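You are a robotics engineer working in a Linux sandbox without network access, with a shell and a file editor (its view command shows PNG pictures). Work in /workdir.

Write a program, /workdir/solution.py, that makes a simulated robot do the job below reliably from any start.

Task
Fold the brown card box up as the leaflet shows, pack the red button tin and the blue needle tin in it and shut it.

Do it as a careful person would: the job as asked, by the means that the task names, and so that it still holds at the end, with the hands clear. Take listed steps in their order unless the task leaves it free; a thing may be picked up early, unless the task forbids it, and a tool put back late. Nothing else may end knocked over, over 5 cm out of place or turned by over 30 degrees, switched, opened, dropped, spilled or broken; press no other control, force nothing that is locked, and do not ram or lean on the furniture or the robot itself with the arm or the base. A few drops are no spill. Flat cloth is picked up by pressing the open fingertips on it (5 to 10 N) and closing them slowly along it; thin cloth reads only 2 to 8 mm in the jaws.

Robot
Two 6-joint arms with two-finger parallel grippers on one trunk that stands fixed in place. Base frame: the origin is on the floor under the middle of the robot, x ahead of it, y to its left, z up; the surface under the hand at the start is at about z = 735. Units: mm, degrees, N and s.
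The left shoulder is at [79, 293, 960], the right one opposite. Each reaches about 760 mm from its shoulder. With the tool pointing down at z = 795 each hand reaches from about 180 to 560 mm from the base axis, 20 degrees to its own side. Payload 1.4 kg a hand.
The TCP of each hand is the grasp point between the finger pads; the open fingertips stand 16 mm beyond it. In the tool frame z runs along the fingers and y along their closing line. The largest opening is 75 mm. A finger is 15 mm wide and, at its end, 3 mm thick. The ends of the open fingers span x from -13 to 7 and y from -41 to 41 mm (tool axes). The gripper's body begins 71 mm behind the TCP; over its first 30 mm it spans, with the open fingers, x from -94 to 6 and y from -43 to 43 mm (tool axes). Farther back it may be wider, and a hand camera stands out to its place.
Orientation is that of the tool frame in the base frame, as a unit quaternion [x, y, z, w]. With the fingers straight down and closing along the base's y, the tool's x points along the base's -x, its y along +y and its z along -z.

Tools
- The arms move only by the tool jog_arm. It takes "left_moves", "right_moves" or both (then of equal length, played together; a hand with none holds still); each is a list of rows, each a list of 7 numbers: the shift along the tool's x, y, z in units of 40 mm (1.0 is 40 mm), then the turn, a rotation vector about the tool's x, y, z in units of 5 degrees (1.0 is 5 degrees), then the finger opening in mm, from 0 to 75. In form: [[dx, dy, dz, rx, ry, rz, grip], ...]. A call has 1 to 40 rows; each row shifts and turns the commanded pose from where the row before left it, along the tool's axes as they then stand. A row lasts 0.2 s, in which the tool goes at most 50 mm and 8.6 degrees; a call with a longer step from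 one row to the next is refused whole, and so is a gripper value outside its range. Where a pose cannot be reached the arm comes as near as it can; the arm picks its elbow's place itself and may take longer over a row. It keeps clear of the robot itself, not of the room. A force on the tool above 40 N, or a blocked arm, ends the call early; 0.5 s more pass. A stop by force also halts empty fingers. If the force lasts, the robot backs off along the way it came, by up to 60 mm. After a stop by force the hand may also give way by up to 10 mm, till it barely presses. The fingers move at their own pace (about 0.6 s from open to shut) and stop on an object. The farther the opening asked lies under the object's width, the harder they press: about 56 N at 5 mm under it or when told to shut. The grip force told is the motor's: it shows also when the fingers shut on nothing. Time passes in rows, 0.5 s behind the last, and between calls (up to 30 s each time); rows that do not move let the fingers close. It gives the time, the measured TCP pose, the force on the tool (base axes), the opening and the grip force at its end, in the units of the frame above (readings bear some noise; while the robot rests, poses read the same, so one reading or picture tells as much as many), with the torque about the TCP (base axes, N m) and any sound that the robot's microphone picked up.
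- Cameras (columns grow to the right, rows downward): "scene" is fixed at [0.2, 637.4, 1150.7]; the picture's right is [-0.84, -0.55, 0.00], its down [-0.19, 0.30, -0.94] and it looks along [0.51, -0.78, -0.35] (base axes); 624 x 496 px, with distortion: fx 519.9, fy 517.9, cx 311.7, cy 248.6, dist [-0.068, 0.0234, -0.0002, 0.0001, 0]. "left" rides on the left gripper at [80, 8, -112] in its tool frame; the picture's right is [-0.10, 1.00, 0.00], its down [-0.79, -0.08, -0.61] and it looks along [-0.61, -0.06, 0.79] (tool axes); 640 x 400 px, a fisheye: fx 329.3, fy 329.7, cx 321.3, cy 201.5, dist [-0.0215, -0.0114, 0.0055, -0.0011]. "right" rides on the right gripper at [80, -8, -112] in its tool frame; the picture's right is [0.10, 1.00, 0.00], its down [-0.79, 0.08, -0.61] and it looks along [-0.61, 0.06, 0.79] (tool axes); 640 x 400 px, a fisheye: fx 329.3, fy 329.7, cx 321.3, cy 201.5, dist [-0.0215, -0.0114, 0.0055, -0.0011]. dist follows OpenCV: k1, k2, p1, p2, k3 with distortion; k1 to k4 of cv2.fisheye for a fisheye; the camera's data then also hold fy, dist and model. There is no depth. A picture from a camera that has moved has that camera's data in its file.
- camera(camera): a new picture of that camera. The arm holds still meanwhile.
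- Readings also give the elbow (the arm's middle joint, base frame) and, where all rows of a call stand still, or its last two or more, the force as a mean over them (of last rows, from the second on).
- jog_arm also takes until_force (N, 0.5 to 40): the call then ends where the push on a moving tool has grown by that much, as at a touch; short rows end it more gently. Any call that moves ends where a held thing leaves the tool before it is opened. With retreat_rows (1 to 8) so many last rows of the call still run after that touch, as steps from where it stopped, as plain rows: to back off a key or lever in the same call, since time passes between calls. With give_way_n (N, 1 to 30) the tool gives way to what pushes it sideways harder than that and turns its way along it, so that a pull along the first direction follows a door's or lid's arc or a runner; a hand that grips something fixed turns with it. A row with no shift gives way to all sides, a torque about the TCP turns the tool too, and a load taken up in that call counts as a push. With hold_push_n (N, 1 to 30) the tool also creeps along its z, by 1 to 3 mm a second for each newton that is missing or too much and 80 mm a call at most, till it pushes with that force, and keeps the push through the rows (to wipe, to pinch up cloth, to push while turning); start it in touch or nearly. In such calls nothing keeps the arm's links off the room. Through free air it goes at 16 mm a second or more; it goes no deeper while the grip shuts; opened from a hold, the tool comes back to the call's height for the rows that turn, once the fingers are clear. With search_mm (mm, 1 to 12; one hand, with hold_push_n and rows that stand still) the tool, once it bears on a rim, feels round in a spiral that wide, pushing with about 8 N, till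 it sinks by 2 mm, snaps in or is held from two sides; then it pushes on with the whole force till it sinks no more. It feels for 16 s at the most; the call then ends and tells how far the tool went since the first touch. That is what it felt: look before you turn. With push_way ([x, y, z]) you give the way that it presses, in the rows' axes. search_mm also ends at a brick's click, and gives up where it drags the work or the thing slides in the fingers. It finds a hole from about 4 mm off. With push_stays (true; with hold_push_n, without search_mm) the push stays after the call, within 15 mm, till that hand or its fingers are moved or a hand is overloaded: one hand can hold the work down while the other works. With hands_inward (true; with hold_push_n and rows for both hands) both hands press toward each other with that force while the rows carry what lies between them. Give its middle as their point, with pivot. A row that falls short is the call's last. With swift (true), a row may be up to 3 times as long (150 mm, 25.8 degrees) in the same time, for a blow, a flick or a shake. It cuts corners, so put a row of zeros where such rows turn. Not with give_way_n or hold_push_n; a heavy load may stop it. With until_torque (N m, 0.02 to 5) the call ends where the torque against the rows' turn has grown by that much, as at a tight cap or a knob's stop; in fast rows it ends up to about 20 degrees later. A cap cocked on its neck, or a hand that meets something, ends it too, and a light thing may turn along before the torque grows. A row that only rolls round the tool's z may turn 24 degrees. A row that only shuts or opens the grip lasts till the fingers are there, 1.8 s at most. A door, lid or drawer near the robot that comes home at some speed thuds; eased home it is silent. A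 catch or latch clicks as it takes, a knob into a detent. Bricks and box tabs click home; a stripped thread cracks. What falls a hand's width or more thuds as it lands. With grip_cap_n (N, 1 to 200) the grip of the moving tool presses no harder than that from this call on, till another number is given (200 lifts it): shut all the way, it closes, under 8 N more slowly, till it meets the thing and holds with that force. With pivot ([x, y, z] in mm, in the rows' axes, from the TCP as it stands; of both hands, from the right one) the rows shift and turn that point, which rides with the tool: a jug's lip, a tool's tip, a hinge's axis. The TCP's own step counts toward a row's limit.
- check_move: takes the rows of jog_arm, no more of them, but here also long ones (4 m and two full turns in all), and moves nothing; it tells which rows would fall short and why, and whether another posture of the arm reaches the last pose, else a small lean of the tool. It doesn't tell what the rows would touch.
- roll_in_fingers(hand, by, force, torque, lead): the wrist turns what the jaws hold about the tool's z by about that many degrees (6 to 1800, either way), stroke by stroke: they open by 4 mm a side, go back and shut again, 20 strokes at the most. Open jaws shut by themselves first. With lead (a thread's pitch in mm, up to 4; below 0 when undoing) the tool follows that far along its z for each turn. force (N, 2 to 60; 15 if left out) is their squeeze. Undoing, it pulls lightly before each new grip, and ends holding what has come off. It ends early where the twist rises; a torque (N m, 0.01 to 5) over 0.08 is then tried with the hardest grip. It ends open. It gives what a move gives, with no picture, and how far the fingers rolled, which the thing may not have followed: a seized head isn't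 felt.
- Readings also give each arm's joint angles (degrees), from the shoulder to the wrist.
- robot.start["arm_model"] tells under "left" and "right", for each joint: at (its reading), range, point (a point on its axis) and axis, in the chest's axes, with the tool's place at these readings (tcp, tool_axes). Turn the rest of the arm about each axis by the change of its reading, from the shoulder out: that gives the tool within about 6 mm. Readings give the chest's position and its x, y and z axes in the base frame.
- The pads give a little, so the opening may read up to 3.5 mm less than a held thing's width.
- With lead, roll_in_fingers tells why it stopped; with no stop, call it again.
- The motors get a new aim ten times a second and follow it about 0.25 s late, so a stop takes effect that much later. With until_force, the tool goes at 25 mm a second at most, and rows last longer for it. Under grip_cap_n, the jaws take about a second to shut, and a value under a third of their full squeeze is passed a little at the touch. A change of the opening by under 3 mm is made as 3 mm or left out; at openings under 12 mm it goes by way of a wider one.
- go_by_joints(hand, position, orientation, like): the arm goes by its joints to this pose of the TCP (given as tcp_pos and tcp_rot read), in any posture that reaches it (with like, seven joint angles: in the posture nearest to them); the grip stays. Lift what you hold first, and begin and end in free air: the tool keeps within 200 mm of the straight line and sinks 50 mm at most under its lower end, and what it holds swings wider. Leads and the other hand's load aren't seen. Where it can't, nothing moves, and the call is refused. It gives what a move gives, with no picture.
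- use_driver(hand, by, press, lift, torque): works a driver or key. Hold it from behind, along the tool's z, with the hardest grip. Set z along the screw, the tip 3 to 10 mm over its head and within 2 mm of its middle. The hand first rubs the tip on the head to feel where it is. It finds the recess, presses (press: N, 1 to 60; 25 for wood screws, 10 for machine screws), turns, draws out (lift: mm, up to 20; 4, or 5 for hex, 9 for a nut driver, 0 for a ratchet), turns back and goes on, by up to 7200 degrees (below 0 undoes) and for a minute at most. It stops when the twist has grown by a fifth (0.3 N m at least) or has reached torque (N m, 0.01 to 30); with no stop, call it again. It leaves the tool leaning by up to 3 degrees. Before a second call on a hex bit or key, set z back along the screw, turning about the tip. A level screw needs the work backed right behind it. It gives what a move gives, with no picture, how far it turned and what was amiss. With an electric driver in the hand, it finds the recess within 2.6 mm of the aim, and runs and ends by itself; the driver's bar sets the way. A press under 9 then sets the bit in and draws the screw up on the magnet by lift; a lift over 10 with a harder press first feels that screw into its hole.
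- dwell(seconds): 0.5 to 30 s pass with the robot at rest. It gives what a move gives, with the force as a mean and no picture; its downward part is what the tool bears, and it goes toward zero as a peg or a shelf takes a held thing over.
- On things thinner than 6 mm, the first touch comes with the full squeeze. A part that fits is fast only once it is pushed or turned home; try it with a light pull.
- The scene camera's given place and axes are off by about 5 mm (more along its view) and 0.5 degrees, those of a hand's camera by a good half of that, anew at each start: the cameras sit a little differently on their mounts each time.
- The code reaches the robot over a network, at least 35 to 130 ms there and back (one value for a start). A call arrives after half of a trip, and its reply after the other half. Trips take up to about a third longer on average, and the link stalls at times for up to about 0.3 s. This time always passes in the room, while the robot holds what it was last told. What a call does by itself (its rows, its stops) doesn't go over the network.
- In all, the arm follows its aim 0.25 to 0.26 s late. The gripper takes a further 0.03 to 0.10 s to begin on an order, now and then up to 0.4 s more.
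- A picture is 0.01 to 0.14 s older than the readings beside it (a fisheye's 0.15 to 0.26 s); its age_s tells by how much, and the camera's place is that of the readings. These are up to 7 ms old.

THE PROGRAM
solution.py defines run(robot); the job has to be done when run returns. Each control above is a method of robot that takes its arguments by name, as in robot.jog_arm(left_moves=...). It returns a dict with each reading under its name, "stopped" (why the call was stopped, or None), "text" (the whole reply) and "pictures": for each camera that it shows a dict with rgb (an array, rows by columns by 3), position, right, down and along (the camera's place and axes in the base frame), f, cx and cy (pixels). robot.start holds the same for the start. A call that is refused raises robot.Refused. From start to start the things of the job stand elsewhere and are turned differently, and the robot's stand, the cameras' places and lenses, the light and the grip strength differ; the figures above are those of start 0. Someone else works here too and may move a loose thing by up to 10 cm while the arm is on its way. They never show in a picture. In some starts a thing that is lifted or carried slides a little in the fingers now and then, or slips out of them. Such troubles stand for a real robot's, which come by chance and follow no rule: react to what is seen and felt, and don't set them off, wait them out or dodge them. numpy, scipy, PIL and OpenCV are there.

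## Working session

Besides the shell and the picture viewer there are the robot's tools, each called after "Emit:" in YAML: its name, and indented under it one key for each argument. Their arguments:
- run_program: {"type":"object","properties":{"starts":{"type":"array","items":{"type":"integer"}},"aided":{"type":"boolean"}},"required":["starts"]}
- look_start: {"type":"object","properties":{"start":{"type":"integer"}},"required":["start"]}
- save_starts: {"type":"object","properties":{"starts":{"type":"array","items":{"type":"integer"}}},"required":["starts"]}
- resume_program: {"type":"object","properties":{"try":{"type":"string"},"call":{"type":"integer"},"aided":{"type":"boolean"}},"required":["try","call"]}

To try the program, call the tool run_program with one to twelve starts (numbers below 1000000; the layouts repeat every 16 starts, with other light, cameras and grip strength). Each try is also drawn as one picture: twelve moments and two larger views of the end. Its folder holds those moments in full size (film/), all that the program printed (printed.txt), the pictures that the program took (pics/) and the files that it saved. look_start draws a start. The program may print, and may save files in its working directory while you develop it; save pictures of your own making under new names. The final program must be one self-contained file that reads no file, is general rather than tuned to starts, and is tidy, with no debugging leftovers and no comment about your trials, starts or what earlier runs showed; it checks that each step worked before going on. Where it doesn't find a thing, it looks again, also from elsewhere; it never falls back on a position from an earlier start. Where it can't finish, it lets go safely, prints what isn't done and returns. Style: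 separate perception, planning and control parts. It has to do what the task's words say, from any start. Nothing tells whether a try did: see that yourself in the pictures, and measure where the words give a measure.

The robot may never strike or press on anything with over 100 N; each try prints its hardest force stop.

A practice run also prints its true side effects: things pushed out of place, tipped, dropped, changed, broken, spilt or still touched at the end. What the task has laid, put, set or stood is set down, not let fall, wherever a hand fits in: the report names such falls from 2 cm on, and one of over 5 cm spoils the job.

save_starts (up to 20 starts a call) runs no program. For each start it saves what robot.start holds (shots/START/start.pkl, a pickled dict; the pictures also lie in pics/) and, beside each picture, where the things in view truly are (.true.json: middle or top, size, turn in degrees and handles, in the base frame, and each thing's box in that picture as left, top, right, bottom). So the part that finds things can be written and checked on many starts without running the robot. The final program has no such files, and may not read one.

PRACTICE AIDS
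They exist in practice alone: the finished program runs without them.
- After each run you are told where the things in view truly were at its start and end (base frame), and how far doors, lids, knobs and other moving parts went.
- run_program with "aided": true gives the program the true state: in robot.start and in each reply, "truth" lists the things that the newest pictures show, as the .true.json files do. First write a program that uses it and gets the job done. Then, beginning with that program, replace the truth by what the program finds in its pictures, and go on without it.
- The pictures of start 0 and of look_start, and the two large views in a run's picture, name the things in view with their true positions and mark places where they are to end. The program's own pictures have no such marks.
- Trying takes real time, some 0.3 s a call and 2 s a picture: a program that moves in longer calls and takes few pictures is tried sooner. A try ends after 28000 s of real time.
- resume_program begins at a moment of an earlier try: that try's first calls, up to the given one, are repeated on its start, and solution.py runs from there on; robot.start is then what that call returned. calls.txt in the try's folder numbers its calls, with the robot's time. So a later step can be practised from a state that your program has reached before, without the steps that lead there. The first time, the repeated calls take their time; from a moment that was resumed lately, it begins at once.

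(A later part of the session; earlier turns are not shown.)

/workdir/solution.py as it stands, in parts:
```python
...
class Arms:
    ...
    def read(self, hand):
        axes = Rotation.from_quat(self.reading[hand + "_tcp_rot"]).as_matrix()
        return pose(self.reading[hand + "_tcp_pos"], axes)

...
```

```bash
cd /workdir; cat dev/h_dev.py; cat mk.sh fin.sh o.sh f.sh; cat dev/off.py; cat dev/multi.txt; head -c 1500 runs/074_start51/calls.txt; wc -l runs/074_start51/calls.txt
```

```text
import pickle, time, os, sys, contextlib, traceback, copy
def ab(k): return ''.join(w[0] for w in k.split()) if ' ' in k else k
class Tap:
    """dev wrapper: counts calls, keeps truth"""
    def __init__(s,r): s.r=r; s.start=r.start; s.Refused=r.Refused; s.n=0; s.checks=0; s.last=r.start; s.truth=r.start.get('truth'); s.folds={}; s.things={}; s.note()
    def note(s):
        if s.truth: s.folds.update(truth_state(s.truth)[1]); s.things.update({t['name']:t for t in s.truth})
    def __getattr__(s,name):
        def f(**kw):
            if name=='check_move':
                o=s.r.check_move(**kw);s.checks+=1;s.n+=COUNT_CHECKS
                if 'short' in o['text']: print('  NO',s.n,o['text'][:130].replace('\n',' '))
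                return o
            s.n+=1
            o=getattr(s.r,name)(**kw); s.truth=o.get('truth',s.truth); s.note()
            if name!='camera':
                s.last=o
                extra=[l[:150] for l in o['text'].split('\n') if l and not l.startswith(('clock','left_','right_','chest','left joints allow','right joints allow')) and 'stops so far' not in l]
                if extra: print('!!',s.n,extra)
            return o
        return f
J=None;STATES={};LOG=[];STAGE=0
def save():
    STATES[robot.n]=copy.deepcopy(dict(stage=STAGE,job={k:v for k,v in vars(J).items() if k not in('arms','table','hold')},hold={h:vars(s) for h,s in J.hold.items()},
        arms={k:getattr(J.arms,k) for k in('ordered','sag','table_tints','clicks')},err={h:J.arms.models[h].errors for h in HANDS},step={h:vars(J.arms.step[h]) for h in HANDS}));STATES['table']=vars(J.table)
def restore(A,name):
    global STAGE
    d,n=name.split('/');S=pickle.load(open('/workdir/runs/'+d+'/states.pkl','rb'));st=S[int(n)];robot.n=int(n);STAGE=st['stage']
    vars(A).update(st['arms']);A.models={h:ArmModel(h,st['err'][h]) for h in HANDS};A.step={h:Step(**st['step'][h]) for h in HANDS}
    T=TableMap.__new__(TableMap);vars(T).update(S['table']);J=DevJob(A,st['job']['box'],st['job']['tins'],T);vars(J).update(st['job']);J.hold={h:Step(**s) for h,s in st['hold'].items()}
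    return J
def say(*hands):
    A=J.arms;out=''
    for h in hands:
        s=A.step[h];I=inverse(J.frames[h]);p=apply(I@A.tool(h),s.point)
        out+=f"{h[0]} {p} e{p-apply(I,s.tip)} F{np.round(A.force(h)@J.box[:3,:3]).astype(int)} "+(f'w{A.opening(h)}/{A.reading[h+"_finger_force"]}N ' if abs(A.opening(h)-s.grip)>1 else '')
    print('    ',robot.n,' '.join(out.split()),brief(robot.truth or []))
def log(kind,views,**k):
    LOG.append(dict(kind=kind,n=robot.n,stage=STAGE,views=[{a:(np.uint8(x) if a=='clear' else x) for a,x in vars(v).items() if a!='smooth'} for v in views],true=dict(robot.folds),things=dict(robot.things),**k))
def truly(): t=robot.things.get('brown card box');return '<%d %d y%d>'%(*t['centre'][:2],t['yaw']+90) if t else ''
_read_box=read_box
def read_box(views,box,folds,guesses):
    log('look',views,box=box,folds=dict(folds),guesses=[dict(g) for g in guesses]);t=time.process_time()
    B,F,q=_read_box(views,box,folds,guesses);T=robot.folds
    show=[k for k in F if k in guesses[0] or abs(F[k]-T.get(k,F[k]))>5 or abs(F[k]-folds[k])>5]
    print(f'LOOK {robot.n} t{robot.last["clock"]:.0f} [{B[0,3]:.0f} {B[1,3]:.0f} y{yaw_of(B):.0f}]{truly()} q{q:.2f}',*[f'{ab(k)}={F[k]:.0f}'+(f'/{T[k]:.0f}' if k in T else '') for k in show])
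    if TRUTH: F.update({k:v*(abs(v)>1) for k,v in T.items()})
    return B,F,q
_fit_edges=fit_edges;FIT=[0]
def fit_edges(*a): FIT[0]=_fit_edges(*a);return FIT[0]
_sight_lid=sight_lid
def sight_lid(view,tool,box,folds,likely):
    if DRY: return box,{**folds,'back':90,'lid':60}
    log('lid',[view],box=box,folds=dict(folds),tool=tool);B,F=_sight_lid(view,tool,box,folds,likely);T=robot.folds
    print('SIGHT',robot.n,f"droop {droop(F):.0f}/{droop(T):.0f}",*[f'{k}={F[k]:.0f}/{T[k]:.0f}' for k in('back','flap')],(inverse(box)@B)[:3,3]);return B,F
_find_tin=find_tin
def find_tin(views,name,near,reach):
    if len(views)<8: log('tin',views,name=name,near=near,reach=reach)
    P,f=_find_tin(views,name,near,reach);t=robot.things.get({'red':'red button tin','blue':'blue needle tin'}[name])
    print(f'  tin {robot.n} {name} {P[:2,3]} y{yaw_of(P):.0f} fit {f:.2f}',t and (t['centre'],t['yaw'],t['tilt']) or '');return P,f
class DevJob(Job):
    split=99
    def move(s,paths,speed,**o):
        for k in range(0,max(map(len,paths.values())),s.split):
            Job.move(s,{h:p[k:k+s.split] for h,p in paths.items()},speed,**o);say(*[h for h in paths if h not in s.hold]);save()
    def plan_hold(s,hand,spots,busy,bends):
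        h=Job.plan_hold(s,hand,spots,busy,bends)
        print(f'  plan {OTHER[hand][0]} ease {s.ease(OTHER[hand],busy):.0f} z{busy[0].tool[:3,2]}; hold {h.tip[:2]} ease {s.ease(hand,[h]):.0f} apart {room_between(s.balls(hand,[h]),s.balls(OTHER[hand],busy)):.0f} card {room_to_card(s.balls(hand,[h]),s.box,{**s.folds,**bends}):.0f} fing {min(finger_room(h,s.folds),finger_room(h,{**s.folds,**bends})):.0f} z{h.tool[:3,2]}');return h
    def approach(s,steps):
        if DRY: print('  descent',STAGE,{h:round(min(finger_room(t.but(z*EZ),s.folds) for z in range(0,200,4)),0) for h,t in steps.items()})
        Job.approach(s,steps)
    def locate(s,view):
        if DRY: s.frames[view]=s.box;return
        log('locate',[view],box=s.box,folds=dict(s.folds),tool=s.arms.tool(view.name))
        try: Job.locate(s,view)
        finally: p,_,(S,)=FIT[0];print('  locate',robot.n,view.name[0],p[:4],f'{(S.sure>.4).sum()}/{len(S.sure)}')
    def look(s,*a):
        if DRY:
            s.overview(np.zeros(3),0);s.arms.clicks+=STAGE>5;print('LOOK',robot.n,round(robot.last['clock']),s.box[:2,3],round(yaw_of(s.box)));return []
        v=Job.look(s,*a);save();return v
    def look_for_tins(s):
        if DRY: return
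        Job.look_for_tins(s);save();print('TINS',robot.n)
    def haul(s,name,hand,t):
        f=s.arms.follow
        def g(p,*a,**k): print('  haul',*[x.tip.round() for x in p[hand][1:-1:2]]);return f(p,*a,**k)
        s.arms.follow=g
        try: Job.haul(s,name,hand,t)
        finally: del s.arms.follow
    def carry_tin(s,name,goal,*a):
        print('  carry',name,apply(s.box,goal[:3,3]));Job.carry_tin(s,name,goal,*a)
        if DRY: s.tins[name]=s.box@goal
def stages(last=99):
    global STAGE
    print('stations',J.lid_hand,[(k,v[:2,3],round(yaw_of(v))) for k,v in J.stations.items()])
    for STAGE,f in list(enumerate(J.stages()))[STAGE:last+1]: f()
    print('DONE')
def main(): stages()
def run(r):
    global J,robot
    t=time.time()
    with open('out.txt','w') as fh, contextlib.redirect_stdout(fh):
        try:
            robot=Tap(r); A=Arms(robot)
            J=restore(A,RESUME) if RESUME else DevJob(A,*survey(A,np.zeros(3)));save()
            main()
        except Exception: print(traceback.format_exc(-3))
        print('real %.0f cpu %.0f checks %d'%(time.time()-t,time.process_time(),robot.checks))
    pickle.dump(LOG,open('log.pkl','wb'));pickle.dump(STATES,open('states.pkl','wb'))
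COUNT_CHECKS=1;RESUME=None;DRY=False;TRUTH=False
cd /workdir; cat dev/a_geom.py dev/b_box.py dev/c_see.py dev/d_cal.py dev/rig0.py dev/e_plan.py dev/f_ctl.py dev/g_job.py dev/h_dev.py - > solution.py
cd /workdir; cat dev/a_geom.py dev/b_box.py dev/c_see.py dev/d_cal.py dev/e_plan.py dev/f_ctl.py dev/g_job.py dev/z_run.py > solution.py
# o.sh run_start [from to]: summary, or detail between calls
f=/workdir/runs/$1/out.txt
if [ -z "$2" ]; then grep -v '^    \|^  locate\|^  plan\|^  tin\|^stations\|^  File\|^Traceback\|^TINS' $f | tr -s " " | sed "s,top=85[^ ]* inner=95[^ ]* *,," | cut -c1-140
else awk -v a=$2 -v b=$3 '{n=($1~/^[0-9]+$/)?$1:(($2~/^[0-9]+$/)?$2:n)} n+0>=a&&n+0<=b' $f | grep -v " tin " | tr -s " " | sed "s,top=85[^ ]* inner=95[^ ]* *,," | cut -c1-170; fi
sh /workdir/o.sh $1 $2 $3 | sed -E 's/ (ls|rs|lbe|rbe|lfe|rfe|front|top|inner)=-?[0-9/]+//g' | cut -c1-150
exec(open('/workdir/dev/all.py').read())
import pickle
np.set_printoptions(precision=1,suppress=True,linewidth=170)
def job(name):
    d,n=name.split('/');S=pickle.load(open('/workdir/runs/'+d+'/states.pkl','rb'));st=S[int(n)]
    A=Arms.__new__(Arms);vars(A).update(st['arms']);A.models={h:ArmModel(h,st['err'][h]) for h in HANDS};A.step={h:Step(**st['step'][h]) for h in HANDS}
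    T=TableMap.__new__(TableMap);vars(T).update(S['table']);J=Job.__new__(Job);vars(J).update(st['job']);J.arms=A;J.table=T;J.hold={}
    return J
def logs(d):
    L=pickle.load(open(f'/workdir/runs/{d}/log.pkl','rb'))
    for e in L:
        V=[]
        for x in e['views']: v=View.__new__(View);vars(v).update(x);v.smooth=cv2.blur(v.rgb,(3,3));v.clear=np.float32(v.clear);V.append(v)
        e['views']=V
    return L
import json
def pic_views(run,names,J,like,opening=0):
    """views from an unaided run's pics, with arm models of job J and camera seats from logged views `like`"""
    seat={v.name:inverse(v.read_tool)@v.read_pose for v in like};V=[]
    for n in names:
        p=json.load(open(f'/workdir/runs/{run}/pics/{n}.json'));p['rgb']=cv2.imread(f'/workdir/runs/{run}/pics/{n}.png')[...,::-1].copy()
        v=View(p);v.name=h=n.split('_')[1];v.read_tool=v.read_pose@inverse(seat[h]);M=J.arms.models[h];v.tool=M.true_pose(v.read_tool);v.pose=v.tool@M.mount;v.table_tint=J.arms.table_tints[h];V.append(v)
    for v in V: v.clear=clear_mask(v,[apply(inverse(v.pose)@w.tool,s) for w in V for s in hand_solids(opening)])
    return V
_run=run
def run(r):
    global RESUME
    RESUME=min({'067_start40/559':907.2,'067_start47/584':944.7,'067_start49/604':1023.4,'067_start47/611':984.3,'067_start46/582':937.6}.items(),key=lambda e:abs(e[1]-r.start['clock']))[0]
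    _run(r)
1 2.6 s jog_arm
2 2.7 s camera
3 2.9 s camera
4 3.1 s camera
5 6.2 s jog_arm
6 6.3 s camera
7 9.1 s jog_arm
8 9.2 s camera
9 12.0 s jog_arm
10 12.1 s camera
11 16.5 s jog_arm
12 16.6 s camera
13 19.4 s jog_arm
14 19.5 s camera
15 24.0 s jog_arm
16 24.1 s camera
17 26.9 s jog_arm
18 27.0 s camera
19 29.8 s jog_arm
20 30.0 s camera
21 34.3 s jog_arm
22 34.4 s camera
23 37.2 s jog_arm
24 37.6 s camera
25 40.3 s check_move
26 41.3 s jog_arm
27 43.6 s jog_arm
28 44.8 s jog_arm
29 44.9 s camera
30 45.1 s check_move
31 46.5 s jog_arm
32 47.4 s jog_arm
33 47.5 s check_move
34 49.5 s jog_arm
35 50.4 s jog_arm
36 50.6 s check_move
37 51.6 s jog_arm
38 55.5 s jog_arm
39 56.7 s jog_arm
40 56.8 s camera
41 57.0 s camera
42 57.7 s check_move
43 58.8 s jog_arm
44 61.0 s jog_arm
45 62.3 s jog_arm
46 62.4 s camera
47 62.6 s camera
48 62.7 s camera
49 63.5 s check_move
50 64.6 s jog_arm
51 68.4 s jog_arm
52 69.6 s jog_arm
53 69.8 s camera
54 70.0 s check_move
55 71.0 s jog_arm
56 73.3 s jog_arm
57 74.7 s jog_arm
58 75.5 s jog_arm
59 75.7 s check_move
60 77.1 s jog_arm
61 77.9 s jog_arm
62 78.1 s check_move
63 79.9 s jog_arm
64 81.2 s jog_arm
65 82.0 s go_by_joints
66 82.2 s check_move
67 83.2 s jog_arm
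68 87.1 s jog_arm
69 88.3 s jog_arm
70 88.5 s camera
71 88.6 s camera
72 89.4 s check_move
73 90.5 s jog_arm
74 92.7 s jog_arm
75 94.0 s jog_arm
76 94.1 s camera
77 94.3 s camera
78 94.5 s camera
79 95.3 s check_move
80 96.4 s jog_arm
81 100.2 s jog_arm
82 101.4 s jog_arm
83 101.6 s camera
84 101814 runs/074_start51/calls.txt
```

```bash
cd /workdir; sed -n 1,300p dev/e_plan.py
```

```text
# ---------------------------------------------------------------------------
# Planning: paths of the fingertips, in the box's frame unless said otherwise
# ---------------------------------------------------------------------------

CREASE_MOMENT = 1.25  # N mm for each mm of a crease
SET_CURL = 18  # from this curl on, the front wall cannot be raised like a straight strip
HOLD_FORCE = 20.0
BACK_PLAY = 7.0  # between the back wall and the finger behind it, while the lid comes down
LID_LOWERED, LID_READY, LID_TUCKED = 62, 65, 80  # the lid's droop before, while and after its flap is tucked in
DROOP_RATE = 0.95  # degrees for each mm that the finger on the lid sinks
TIP_Z = 16.0
CRUISING = 220  # mm a second through free air
FINGER_BALLS = 6
SET_PAUSE = (0, 5.0)  # a leg of so many seconds in which a crease takes its set
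FEELING = -1  # for a leg's speed: its steps are taken one by one, as long as the hand does not press hard
STAND_FRONT, STAND_TOP = 150.0, 890.0  # the plate that carries the arms


class Step:
    """A true tool pose with the jaws' opening and the force to exert at a point of the tool."""

    def __init__(self, tool, grip, force=(0, 0, 0), point=(0, 0, TIP_Z)):
        self.tool, self.grip, self.force, self.point = tool, grip, vec(*force), vec(*point)

    @property
    def tip(self):
        return apply(self.tool, self.point)

    def within(self, frame):
        return Step(frame @ self.tool, self.grip, frame[:3, :3] @ self.force, self.point)

    def but(self, shift=(0, 0, 0), grip=None, force=(0, 0, 0)):
        return Step(pose(shift) @ self.tool, self.grip if grip is None else grip, force, self.point)

    def braced(self, against):
        return self.but(force=self.force - (0.8, 0.8, 0) * against.force)

    def above(self, height):
        return self.but(max(0, height - self.tip[2]) * EZ)


def aim(heading, tilt, roll=0.0):
    """Tool axes for fingers that lean from straight down toward a heading."""
    return turn(heading * EZ) @ turn(-tilt * EY) @ np.diag([-1.0, 1, -1]) @ turn(roll * EZ)


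def bearing(direction):
    return atan2(direction[1], direction[0])


def between(table, key):
    """Interpolates the rows of a table by their first column."""
    keys, *columns = np.transpose(table)
    return [np.interp(key, keys, column) for column in columns]


def choose(options, score, enough, allowed=lambda option: True):
    """The first option that scores enough, else the best one; if it can be helped, one that is allowed."""
    tried, asked = [], []

    def ask(option):
        asked.append(option)
        return len(asked) <= 40 and allowed(option)

    for option in options:
        value = score(option)
        if value < enough:
            tried.append((value, option))
        elif ask(option):
            return option
    ranked = (option for _, option in sorted(tried, key=lambda entry: -entry[0]))
    return next(chain(filter(ask, ranked), asked))


PARKED = {hand: Step(pose((290, 300 * SIGN[hand], 930), aim(0, 3)), 75) for hand in HANDS}


def by_joints(hand, first, last, aside=0.0):
    """Steps from one step to another along the arm's joints, swinging so many degrees to its own side meanwhile."""
    a, b = joints_for(hand, first.tool), joints_for(hand, last.tool)
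    shares = np.linspace(0, 1, 9)[1:]
    swings = aside * np.minimum(1, 4 * np.minimum(shares, 1 - shares))
    if aside:
        shares = np.clip(1.34 * shares - 0.17, 0, 1)
    return [Step(tool_pose(hand, a + share * (b - a) - swing * np.eye(6)[0]), last.grip)
            for share, swing in zip(shares, swings)]


def travel_phases(starts, targets, late, height, aside):
    """Phases (speed, paths) that take hands up, across and down; the late hand, if any, lets the other go first."""
    phases = []
    for hands in filter(None, ([hand for hand in targets if hand != late], [hand for hand in targets if hand == late])):
        rises = {hand: [starts[hand], starts[hand].above(height)] for hand in hands}
        ways = {hand: by_joints(hand, rises[hand][1], targets[hand].above(height), aside) for hand in hands}
        phases += [(130, rises), (CRUISING, {hand: [step.above(height - 5) for step in ways[hand]] for hand in hands})]
    return phases + [(130, {hand: [target] * 3 for hand, target in targets.items()})]


def side_by_side(starts, phases):
    """Both hands' steps through some phases; a hand that has none in a phase stays where it is."""
    paths = {hand: [start] for hand, start in starts.items()}
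    for _, moves in phases:
        for hand, path in paths.items():
            path += moves.get(hand, path[-1:] * max(map(len, moves.values())))
    return paths


def survey_steps(hand, box):
    """Postures of many kinds from which a hand's camera sees the blank."""
    steps = []
    for swing, tilt, roll, distance, x in ((0, 25, 0, 330, 30), (50, 35, 0, 270, 30), (0, 40, -70, 250, 0),
                                           (-45, 40, -30, 250, -30), (0, 25, 60, 260, 0)):
        axes = aim(bearing(box[:3, 3] - ARM_ROOT[hand]) + SIGN[hand] * swing, tilt, SIGN[hand] * roll)
        eye = apply(box, (x, 0, 0)) - distance * axes @ unit((-0.4, 0, 0.9))
        eye[0] += max(0, 400 - box[0, 3])
        steps.append(Step(pose(eye - axes @ CAMERA_MOUNT[hand][:3, 3], axes), 75))
    return [step for step in steps if joint_margin(hand, step.tool) > 4 and step.tip[2] > box[2, 3] + 45]


def arm_balls(hand, step):
    """Rows of centre and radius of balls that cover fingers, gripper, camera and forearm (base frame)."""
    finger = (0, 1, 8, 8), (-8, 4, -15, 16), (-18, 8, -45, 26)
    balls = vec(*[(x, s * (step.grip / 2 + y), z, r) for x, y, z, r in finger for s in (1, -1)],
                *[(x, y, -84, 25) for x in (-77, -44, -11) for y in (-26, 26)],
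                (-44, 0, -125, 36), (-44, 0, -166, 38), (20, 0, -122, 10), (50, 0, -120, 12),
                (87, 9 * SIGN[hand], -119, 20))
    balls[:, :3] = apply(step.tool, balls[:, :3])
    _, points, directions = arm_chain(hand, joints_for(hand, step.tool))
    links = np.vstack([np.linspace(points[2], points[3], 6), points[4] + 55 * SIGN[hand] * directions[4]])
    return np.vstack([balls, np.column_stack([links, np.full(len(links), 44)])])


def as_balls(points):
    return np.pad(points, ((0, 0), (0, 1)))


def room_between(a, b):
    return (np.linalg.norm(a[:, None, :3] - b[:, :3], axis=2) - a[:, None, 3] - b[:, 3]).min()


def room_to_furniture(balls, table):
    """Distance of the balls from the robot's stand, the table top and whatever stands far out on it."""
    x, _, z, radius = balls.T
    stand = np.hypot(np.maximum(x - STAND_FRONT, 0), np.maximum(z - STAND_TOP, 0))
    things = np.where(x > 450, np.maximum(table.room(balls), z - table.height - 200), np.inf)
    return min((np.minimum(stand, things) - radius).min(), (z - radius)[FINGER_BALLS:].min() - table.height)


def room_to_card(balls, box, folds):
    """Distance of the balls from the panels that stand off the table."""
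    room = np.inf
    for name, frame in panel_frames(folds).items():
        if frame[2, 2] < 0.95:
            outline = PANELS[name].outline
            local = apply(inverse(box @ frame), balls[:, :3])
            nearest = np.clip(local, (*outline.min(0), 0), (*outline.max(0), 0))
            room = min(room, (np.linalg.norm(local - nearest, axis=1) - balls[:, 3]).min())
    return room


def finger_points(opening, finger):
    """Points on the four long edges of a finger (of both if finger is 0), in tool axes."""
    back = np.arange(0, 70, 1.5)
    thick, wide = np.interp(back, (0, 14, 78), (2.2, 5.3, 32)), np.interp(back, (0, 16, 78), (-5, -13, -62))
    return np.concatenate([np.column_stack([x + 0 * back, s * (opening / 2 + y + 0 * back), TIP_Z - back])
                           for s in ((finger,) if finger else (1, -1)) for x in (7, wide) for y in (0, thick)])


def finger_room(step, folds):
    """Distance of the fingers from the panels that stand off the table."""
    return room_to_card(as_balls(apply(step.tool, finger_points(step.grip, 0)[::3])), np.eye(4), folds)


def tip_at(place, axes, opening=0.0, finger=0, force=(0, 0, 0)):
    """The step that has the lower corner of a fingertip at a place."""
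    point = vec(7 if axes[2, 0] <= 0.05 else -5, finger * opening / 2, TIP_Z)
    return Step(pose(place - axes @ point, axes), opening, force, point)


class Hinge:
    """Where a panel's crease lies and how the panel stands, for given folds."""

    def __init__(self, name, folds, angle=None):
        panel = self.panel = PANELS[name]
        self.frame = panel_frames(folds if angle is None else {**folds, name: angle})[name]
        self.pivot = apply(self.frame, panel.pivot)
        self.axis, self.outward, self.inward = (self.frame[:3, :3] @ v for v in (panel.axis, panel.outward, EZ))
        self.width = np.linalg.norm(panel.outline[0] - panel.outline[1])
        self.moment = CREASE_MOMENT * self.width
        outermost = PANELS["inner" if name in ("front", "top") else name]
        self.length = ((outermost.outline - panel.pivot[:2]) @ panel.outward[:2]).max()

    def spot(self, along, radius):
        return self.pivot + along * self.axis + radius * self.outward


def edge_axes(name, way, tilt, lean):
    """Jaws across a flat panel's crease; the fingers tilt one way along it and lean in over the rim."""
    axis = PANELS[name].axis
    return turn(-lean * axis) @ aim(bearing(way * axis), tilt)


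def hook_step(hinge, along, radius, axes, bite, lift, opening=75):
    """One open finger's tip digs into the panel's cut edge and carries it by friction."""
    finger = np.sign(axes[:, 1] @ hinge.panel.outward)
    force = lift * hinge.inward - bite * hinge.outward
    return tip_at(hinge.spot(along, radius - 0.45 * bite) - hinge.inward, axes, opening, finger, force)


def hook_legs(name, along, clearance, axes, bite, top):
    """Legs (speed, steps) that land clear of a flat panel, bite its edge and bend it off the table."""
    radius = Hinge(name, {}).length

    def at(angle, bite, lift, out=0):
        return hook_step(Hinge(name, {}, angle), along, radius + out, axes, bite, lift)

    lift = Hinge(name, {}).moment / radius
    sink = pose(-EZ)
    arc = [0, 3, 6, 9, 12, 16, *range(20, top + 1, 5)]
    return [(120, [at(0, 0, 0, clearance).but(13 * EZ)]),
            (30, [at(0, 0, 0, clearance).within(sink), at(0, 0, -5, clearance).within(sink)]),
            (60, [at(0, bite, -5).within(sink)]),
            (100, [at(angle, np.interp(angle, (30, 60), (bite, 5)), lift * min(1, angle / 8)) for angle in arc]),
            (60, [at(top, 0, 0), at(top, 0, 0, 15)])]


def push_step(hinge, along, radius, depth, axes, load=1.0, bite=0.0, opening=0.0, finger=0):
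    """A finger bears on a panel's rim or outer face, with its tip so deep beyond the rim."""
    points = apply(tip_at(np.zeros(3), axes, opening, finger).tool, finger_points(opening, finger))
    swing = np.arange(0, 140, 2.0)[:, None]
    tips = -depth * (cos(swing) * hinge.outward + sin(swing) * hinge.inward)
    placed = points + tips[:, None]
    free = np.argmin(((placed @ hinge.outward < 0) & (placed @ hinge.inward > 0)).any(1))
    place = hinge.spot(along, radius) - CARD / 2 * hinge.inward + tips[free]
    lever = radius if swing[free] > 25 else radius - depth
    return tip_at(place, axes, opening, finger, load * hinge.moment / lever * hinge.inward - bite * hinge.outward)


def crease_legs(name, along, way, tilt, start, top):
    """Legs that get one finger under a panel that stands off the table, bend it over and let it come back."""
    radius, outward = Hinge(name, {}).length, PANELS[name].outward
    gap_below = radius * sin(start)

    def at(angle, load, bite=0.0):
        axes = edge_axes(name, way, tilt, np.interp(angle, (20, 100), (18, 32)))
        depth = np.interp(angle, (45, 70), (min(10, gap_below), 9))
        finger = np.sign(axes[:, 1] @ outward)
        return push_step(Hinge(name, {}, angle), along, radius, depth, axes, load, bite, 30, finger)

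    first = at(start, 0)
    down = -EZ * (gap_below < 10)
    load = 1.3 if start < 40 else 0.5  # a crease that has been bent before is limp
    arc = np.interp(np.arange(14), (0, 4, 13), (start, start + 24, min(top, 140)))
    return [(120, [first.but(7 * outward + 13 * EZ)] * 3),
            (30, [first.but(7 * outward + down), first.but(7 * outward + down, force=4 * down)]),
            (60, [first.but(-3 * outward + down, force=3 * down - 9 * outward * (start < 40))]),
            (70, [at(angle, load * min(1, k / 2), np.interp(angle, (25, 80), (10, 0))) for k, angle in enumerate(arc)]),
            (FEELING, [at(angle, 1.3, 1) for angle in np.arange(top, 140, -3.5)[::-1]]),
            SET_PAUSE,
            (70, [at(*pair) for pair in zip(np.linspace(top - 10, top / 2 - 8, 5), (0.7, 0.4, 0.2, 0, 0))])]


def touch_step(hinge, along, radius, axes, load, opening=0.0, finger=0):
    """A finger bears on a panel's outer face, with its tip over the given spot."""
    points = apply(tip_at(np.zeros(3), axes, opening, finger).tool, finger_points(opening, finger))
    over = (np.abs(points @ hinge.axis + along) < hinge.width / 2) & (points @ hinge.outward + radius < hinge.length)
    place = hinge.spot(along, radius) - (CARD / 2 + (points[over] @ hinge.inward).max()) * hinge.inward
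    return tip_at(place, axes, opening, finger, load * hinge.moment / radius * hinge.inward)


# The ear's angle, the fingers' lean forward and inward, and the heading of their broad back. The
# tip has to bear low and far from the crease, or the side wall gives way instead of the ear.
EAR_POSTURES = {"front": [(0, 5, 38, 90), (45, 22, 28, 90), (90, 28, 12, 90), (140, 30, 2, 90)],
                "back": [(0, 20, 30, 0), (55, 8, 32, 0), (90, 10, 12, 10), (140, 10, 6, 40)]}


def ear_legs(hand, end, start, top):
    name, s = f"{hand} {end} ear", SIGN[hand]

    def at(angle, load):
        hinge = Hinge(name, {hand + " side": 90}, angle)
        forward, inward, heading = between(EAR_POSTURES[end], angle)
        height = np.interp(angle * (load == 1), (70, 140), (15, 7))
        axes = turn((-s * inward, -forward, 0)) @ aim(-s * heading, 0)
        return touch_step(hinge, (height - 25) * hinge.axis[2], hinge.length - 13, axes, load)

    return [(120, [at(start - 22, 0)]),
            (70, [at(start, 0)] + [at(angle, 1) for angle in np.linspace(start, top, 14)]),
            SET_PAUSE,
            (70, [at(*pair) for pair in zip(np.linspace(top - 10, top / 2 - 12, 5), (0.5, 0.2, 0, 0, 0))])]


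def roll_over_legs(along, folds, way, tilt):
    """Legs that raise the front wall and roll its inner half over, with one finger left behind the wall."""
    rim = Hinge("front", {}).length
    start = front_slope(folds)

    def raising(angle, load):
        depth = np.interp(angle, (30, 85), (min(10, rim * sin(start) - 1), 24))
        return push_step(Hinge("front", {}, angle), along, rim, depth, edge_axes("front", way, tilt, 30), load)
```

```bash
cd /workdir; sed -n 300,535p dev/e_plan.py
```

```text
        return push_step(Hinge("front", {}, angle), along, rim, depth, edge_axes("front", way, tilt, 30), load)

    def rolling(angle, front=92, pull=0.0):
        top = min(0.85 * angle, 92)
        hinge = Hinge("inner", {"front": front, "top": top}, angle - top)
        axes = edge_axes("front", way, tilt, np.interp(angle, (0, 70), (30, 0)))
        radius = np.interp(angle, (65, 120), (26, 36))
        opening = touch_step(hinge, along, radius, axes, 1).tip[0] + HALF + np.interp(angle, (0, 60, 140), (0, 14, 6))
        step = touch_step(hinge, along, radius, axes, 0.9, max(0, opening), np.sign(axes[0, 1]))
        return step.but(force=step.force + pull * EX)

    if curl(folds) > SET_CURL:  # such a wall is limp, and falls back unless it is drawn toward the box
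        standing = [rolling(curl(folds), *stage) for stage in np.linspace((folds["front"] - 15, 0), (92, 5), 5)]
        return [(120, [standing[0].but(-15 * EX)]), (60, standing + standing[-1:] * 2),
                (50, [rolling(angle, 92, 5) for angle in np.linspace(curl(folds), 140, 11)])]
    return [(120, [raising(start, 0).but(-15 * EX)]),
            (80, [raising(start, 0)] + [raising(angle, 1) for angle in np.linspace(start, 92, 9)]),
            (50, [rolling(angle) for angle in range(20, 141, 10)])]


def heave_legs(along, way, tilt):
    """Legs that bend the front wall up by its outer crease, for when the strip beyond that has curled."""
    def at(angle, load):
        hinge = Hinge("front", {}, angle)
        force = load * (4.5 * hinge.inward - np.interp(angle, (20, 70), (8, 0)) * hinge.outward)
        return tip_at(hinge.spot(along, 42) - 2 * hinge.inward, edge_axes("front", way, tilt, 35), force=force)

    return [(120, [at(4, 0).but(4 * EZ - 75 * EX)]),
            (60, [at(4, 0)] + [at(angle, 1) for angle in np.linspace(4, 92, 11)]),
            SET_PAUSE,
            (60, [at(angle, 0) for angle in (80, 60, 40)] + [at(40, 0).but(-35 * EX)])]


def righting_legs(along, folds, way, tilt):
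    """Legs that stand a curled front wall up with one finger and bring the other down on its inner half."""
    def at(angle, height=40, lean=35, opening=75):
        axes = edge_axes("front", way, tilt, lean)
        return tip_at(Hinge("front", {}, angle).spot(along, height) - 2 * EX, axes, opening, -np.sign(axes[0, 1]),
                      np.interp(angle, (55, 90), (0, 4)) * EX)

    return [(120, [at(folds["front"] - 15).but()]),
            (60, [at(angle) for angle in np.linspace(folds["front"], 92, 4)]),
            (40, [at(92, 40, 35, 42)] * 3 + [at(92, 36, 15, 40), at(92, 22, 0, 34)])]


def front_slope(folds):
    """The angle at which the rim of the front wall's strip stands off the table."""
    return folds["front"] + 0.53 * folds["top"] + 0.46 * folds["inner"]


def lock_step(along, way, tilt, height, lean, opening=0.0):
    """The jaws stand across both halves of the front wall; leaning over the box, they also hold it down."""
    place = vec(-71.5 + 0.2 * min(lean, 0) + 0.14 * opening, along, height)
    return tip_at(place, edge_axes("front", way, tilt, lean), opening, force=0.9 * min(lean, 0) * EZ)


def press_legs(step, *forces):
    """Legs that press something home from above, with rising forces."""
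    first, *harder = [step.but(force=-force * EZ) for force in forces]
    return [(120, [step.but(18 * EZ)]), (30, [step, first]), (FEELING, harder), SET_PAUSE, (30, [step.but(8 * EZ)])]


def seat_legs(opening, heading, sway):
    """The fingertips lie across the front wall's top and press its tabs down into their slots."""
    place = pose((-70.5, 0, WALL + CARD / 2), turn(sway * EX) @ aim(heading, 0))
    return press_legs(Step(place @ pose((-1, 0, -TIP_Z)), opening), 24, 28, 32, 35)


def home_legs(way, tilt):
    """One finger presses the lid down till the other meets the front wall's top."""
    return press_legs(tip_at(vec(-60, 0, WALL + CARD / 2), edge_axes("front", way, tilt, 0), 24), 10)


def steps_of(legs):
    return [step for speed, steps in legs if speed for step in steps]


def holding_steps(hand, box, spots):
    """Ways to hold the card down with the shut fingers."""
    root = apply(inverse(box), ARM_ROOT[hand])
    for tilt, swing, roll in product((25, 35, 45), (10, 45, -25, 75, -55), (0, 40, -40, 80, -80)):
        for spot in spots:
            place = vec(*spot, 0)
            axes = aim(bearing(place - root) - SIGN[hand] * swing, tilt, SIGN[hand] * roll)
            yield tip_at(place, axes, force=-HOLD_FORCE * EZ)


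def pinch_step(hinge, along, radius, way, tilt, opening):
    """The jaws stand across an upright wall."""
    axes = aim(bearing(way * hinge.axis), tilt)
    return tip_at(hinge.spot(along, radius), axes, opening)


def lift_legs(wing, folds, way, tilt):
    """Legs that take the lid by a wing and bend it off the table."""
    pinch = pinch_step(Hinge(wing, {wing: 90}), 0, 16, way, tilt, 36)
    lifted = [pinch.but(grip=0).within(panel_frames({"back": back, "lid": lid})["lid"])
              for back, lid in np.linspace((folds["back"], folds["lid"]), (34, 14), 6)]
    return [(120, [lifted[0].but(45 * EZ, grip=36)]), (80, [lifted[0].but(grip=36)] + lifted[:1] * 6), (70, lifted),
            (0, 2.0), (80, [lifted[-1].but(grip=36)] * 4 + [lifted[-1].but(-30 * lifted[-1].tool[:3, 2], grip=36)])]


def lid_step(back, lid, depth, way, tilt, load=1.0, lean=38.0, opening=0.0):
    hinge = Hinge("lid", {"back": back}, lid)
    axes = edge_axes("lid", way, tilt, lean)
    return push_step(hinge, 0, hinge.length, depth, axes, load, 0, opening, -np.sign(axes[0, 1]))


def flap_step(lid, flap, way, tilt, load=1.0):
    hinge = Hinge("flap", {"back": 90, "lid": lid}, flap)
    return touch_step(hinge, 0, 28, edge_axes("front", way, tilt, 42), 0.6 * load)


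def raise_legs(folds, way, tilt):
    """Legs that get under the lid's rim, push the back wall upright and let it come back."""
    depth = min(22, Hinge("flap", folds).pivot[2] - 3)
    stages = np.linspace((folds["back"], folds["lid"], depth), (90, 14, 28), 9)
    first = lid_step(*stages[0], way, tilt, 0)
    easing = [lid_step(back, 3, 25, way, tilt, 0) for back in (80, 65, 50, 35)]
    return [(120, [first.but(55 * EX)]), (90, [first] + [lid_step(*stage, way, tilt) for stage in stages]),
            SET_PAUSE, (90, easing + [easing[-1].but(40 * EX)])]


def lower_legs(folds, way, tilt):
    """Legs that swing the lid over till its flap hangs above the front wall.

    On the way one finger slides along the lid while the jaws open, so that the other comes behind the back wall.
    """
    def at(back, lid, depth, opening=0.0, load=1.0):
        return lid_step(back, lid, depth, way, tilt, load, 35, opening).within(pose(BACK_PLAY * EX))

    if folds["lid"] < 30:
        start = (folds["back"], folds["lid"], 25)
        raising = [at(*start, load=0)] + [at(*stage) for stage in np.linspace(start, (91, 18, 35), 5)]
        sliding = [at(91, 24, 58, 30), at(91, 30, 80, 60), at(91, 38, 80, 75), at(91, 46, 80, 75)]
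    else:  # a lid that has been down before is limp; it draws the back wall up if it is stroked toward its rim
        start = (folds["back"], min(folds["lid"], 50), 97)
        raising, sliding = [at(*stage, 75, 0) for stage in np.linspace(start, (90, 50, 80), 6)], []
    return [(120, [raising[0].but(-25 * Hinge("lid", folds).inward + 10 * EX)]), (90, raising),
            (70, sliding + [at(90, 54, 80, 75)]), (40, [closing_step(way, tilt, lid) for lid in (58, LID_LOWERED)])]


def closing_step(way, tilt, lid, push=0.0):
    """The lid's hand goes on from the end of the lowering; it also pushes toward the front."""
    step = lid_step(90, lid, 80, way, tilt, lean=np.interp(lid, (70, 90), (35, 28)), opening=75)
    return step.but(BACK_PLAY * EX, force=step.force - push * EX)


def tuck_legs(flap, way, tilt):
    """Legs that hold the front wall down, leave it, rise before the lid, bend its flap in and leave that."""
    axes = edge_axes("front", way, tilt, 40)
    press = tip_at(vec(-71.5, 0, WALL), axes, 8, -np.sign(axes[0, 1]), (4, 0, -14))
    bending = [flap_step(LID_READY + 2, angle, way, tilt, np.interp(angle, (flap, 100), (0, 1)))
               for angle in np.linspace(flap - 25, 116, 8)]
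    tucked = tucking_step(LID_TUCKED, 0, way, tilt)
    return [(40, [press.but(), press.but(-2 * EZ), press]),
            (80, [press.but(), press.but(8 * EZ - 5 * EX), press.but(12 * EZ - 44 * EX)]),
            (80, [press.but(50 * EZ - 40 * EX)]),
            (50, [bending[0].but(-25 * EX)] + bending),
            (60, [tucked.but(6 * EZ - 10 * EX), tucked.but(25 * EZ - 40 * EX)])]


def tucking_step(lid, reach, way, tilt):
    """The finger keeps the flap bent in, by reach mm more, and follows it down as far as the front wall's top."""
    lid = min(lid + 1, 77)
    return flap_step(lid, 184 - lid, way, tilt).within(pose(reach * EX))


def grasp_step(place, heading, tilt, opening):
    """The jaws stand across a tin that lies at a pose."""
    axes, pad = aim(heading, tilt), vec(0, 0, 10)
    return Step(place @ pose(12 * EZ - axes @ pad, axes), opening)


def haul_steps(hand, first, last, detour):
    """A level way from one step to another (base frame) that bulges by a detour."""
    def levelled(step):
        up = step.tool[:3, :3] @ first.tool[2, :3]
        return step.within(pose(step.tip, turn(np.degrees(np.cross(up, EZ)))) @ pose(-step.tip))

    steps = [levelled(step) for step in by_joints(hand, first, last)]
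    bulges = np.sqrt(np.abs(sin(np.linspace(0, 180, len(steps) + 1)[1:])))
    return [step.but(bulge * detour + (last.tip[2] - step.tip[2]) * EZ) for step, bulge in zip(steps, bulges)]


def room_to_tin(points, name, place):
    """How far the nearest of some points is from a tin, seen from above."""
    hull = cv2.convexHull(apply(place, TINS[name].solid)[:, :2].astype(np.float32))
    return min(-cv2.pointPolygonTest(hull, (float(x), float(y)), True) for x, y, _ in points)


# Where the arms can best work on each part of the box: x, y and the turn toward the hand that takes the lid.
STATIONS = {"first ears": (380, 0, -30), "last ears": (380, 0, 30), "front": (430, 0, 55),
            "wings": (350, 0, 0), "lid": (400, -60, 68)}


def settle(table, wanted, folds, turns=(0,)):
    """The pose next to a wanted one at which the box lies on the bare table, and its drawback in mm."""
    rim = np.vstack([apply(frame, PANELS[name].rim) for name, frame in panel_frames(folds).items()])
    shifts = np.mgrid[-80:81:10, -100:101:10, :1].reshape(3, -1).T
    options = []
    for angle in turns:
        frame = wanted @ table_pose(0, 0, 0, angle)
        crowding = np.maximum(25 - table.room(apply(frame, rim) + shifts[:, None]), 0).max(1)
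        drawback = 8 * crowding + np.linalg.norm(shifts, axis=1) + 4 * abs(angle)
        options.append((pose(shifts[drawback.argmin()]) @ frame, drawback.min()))
    return min(options, key=lambda option: option[1])


def plan_stations(table):
    """The hand that takes the lid, and the box's pose at each station."""
    plans = []
    walls = {name: 90 for name in PANELS if name.endswith(("side", "ear"))}
    for hand, reluctance in (("right", 0), ("left", 200)):
        found = {name: settle(table, table_pose(x, SIGN[hand] * y, table.height + CARD / 2, SIGN[hand] * yaw),
                              {**walls, "front": 90 * (name != "front")}, range(-20, 21, 5))
                 for name, (x, y, yaw) in STATIONS.items()}
        plans.append((reluctance + sum(drawback for _, drawback in found.values()), hand,
                      {name: frame for name, (frame, _) in found.items()}))
    return min(plans, key=lambda plan: plan[0])[1:]


def way_between(table, start, goal, folds):
    """Poses through which the box can be drawn without meeting anything."""
    return [start, *(settle(table, blend(start, goal, k / 6), {**folds, "front": 90})[0] for k in range(1, 6)), goal]


def plan_depot(table, swept, name, place):
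    """The nearest place for a tin that is within easy reach and out of the box's way."""
    places, radius = TableMap.PLACES, TINS[name].radius
    reach = np.linalg.norm(places - ARM_ROOT["left" if place[1, 3] > 0 else "right"][:2], axis=2)
    lack = np.max([radius + 55 - swept, radius + 35 - table.depth, reach - 590, 260 - places[..., 0]], 0)
    cost = 20 * lack.clip(0) + (reach - 450).clip(0) + np.linalg.norm(places - place[:2, 3], axis=2)
    return pose((*places.reshape(-1, 2)[cost.argmin()], table.height), place[:3, :3])
```

```bash
cd /workdir; sh mk.sh </dev/null; python3 -c "import ast;ast.parse(open('solution.py').read())"
```

```text
(no output)
```

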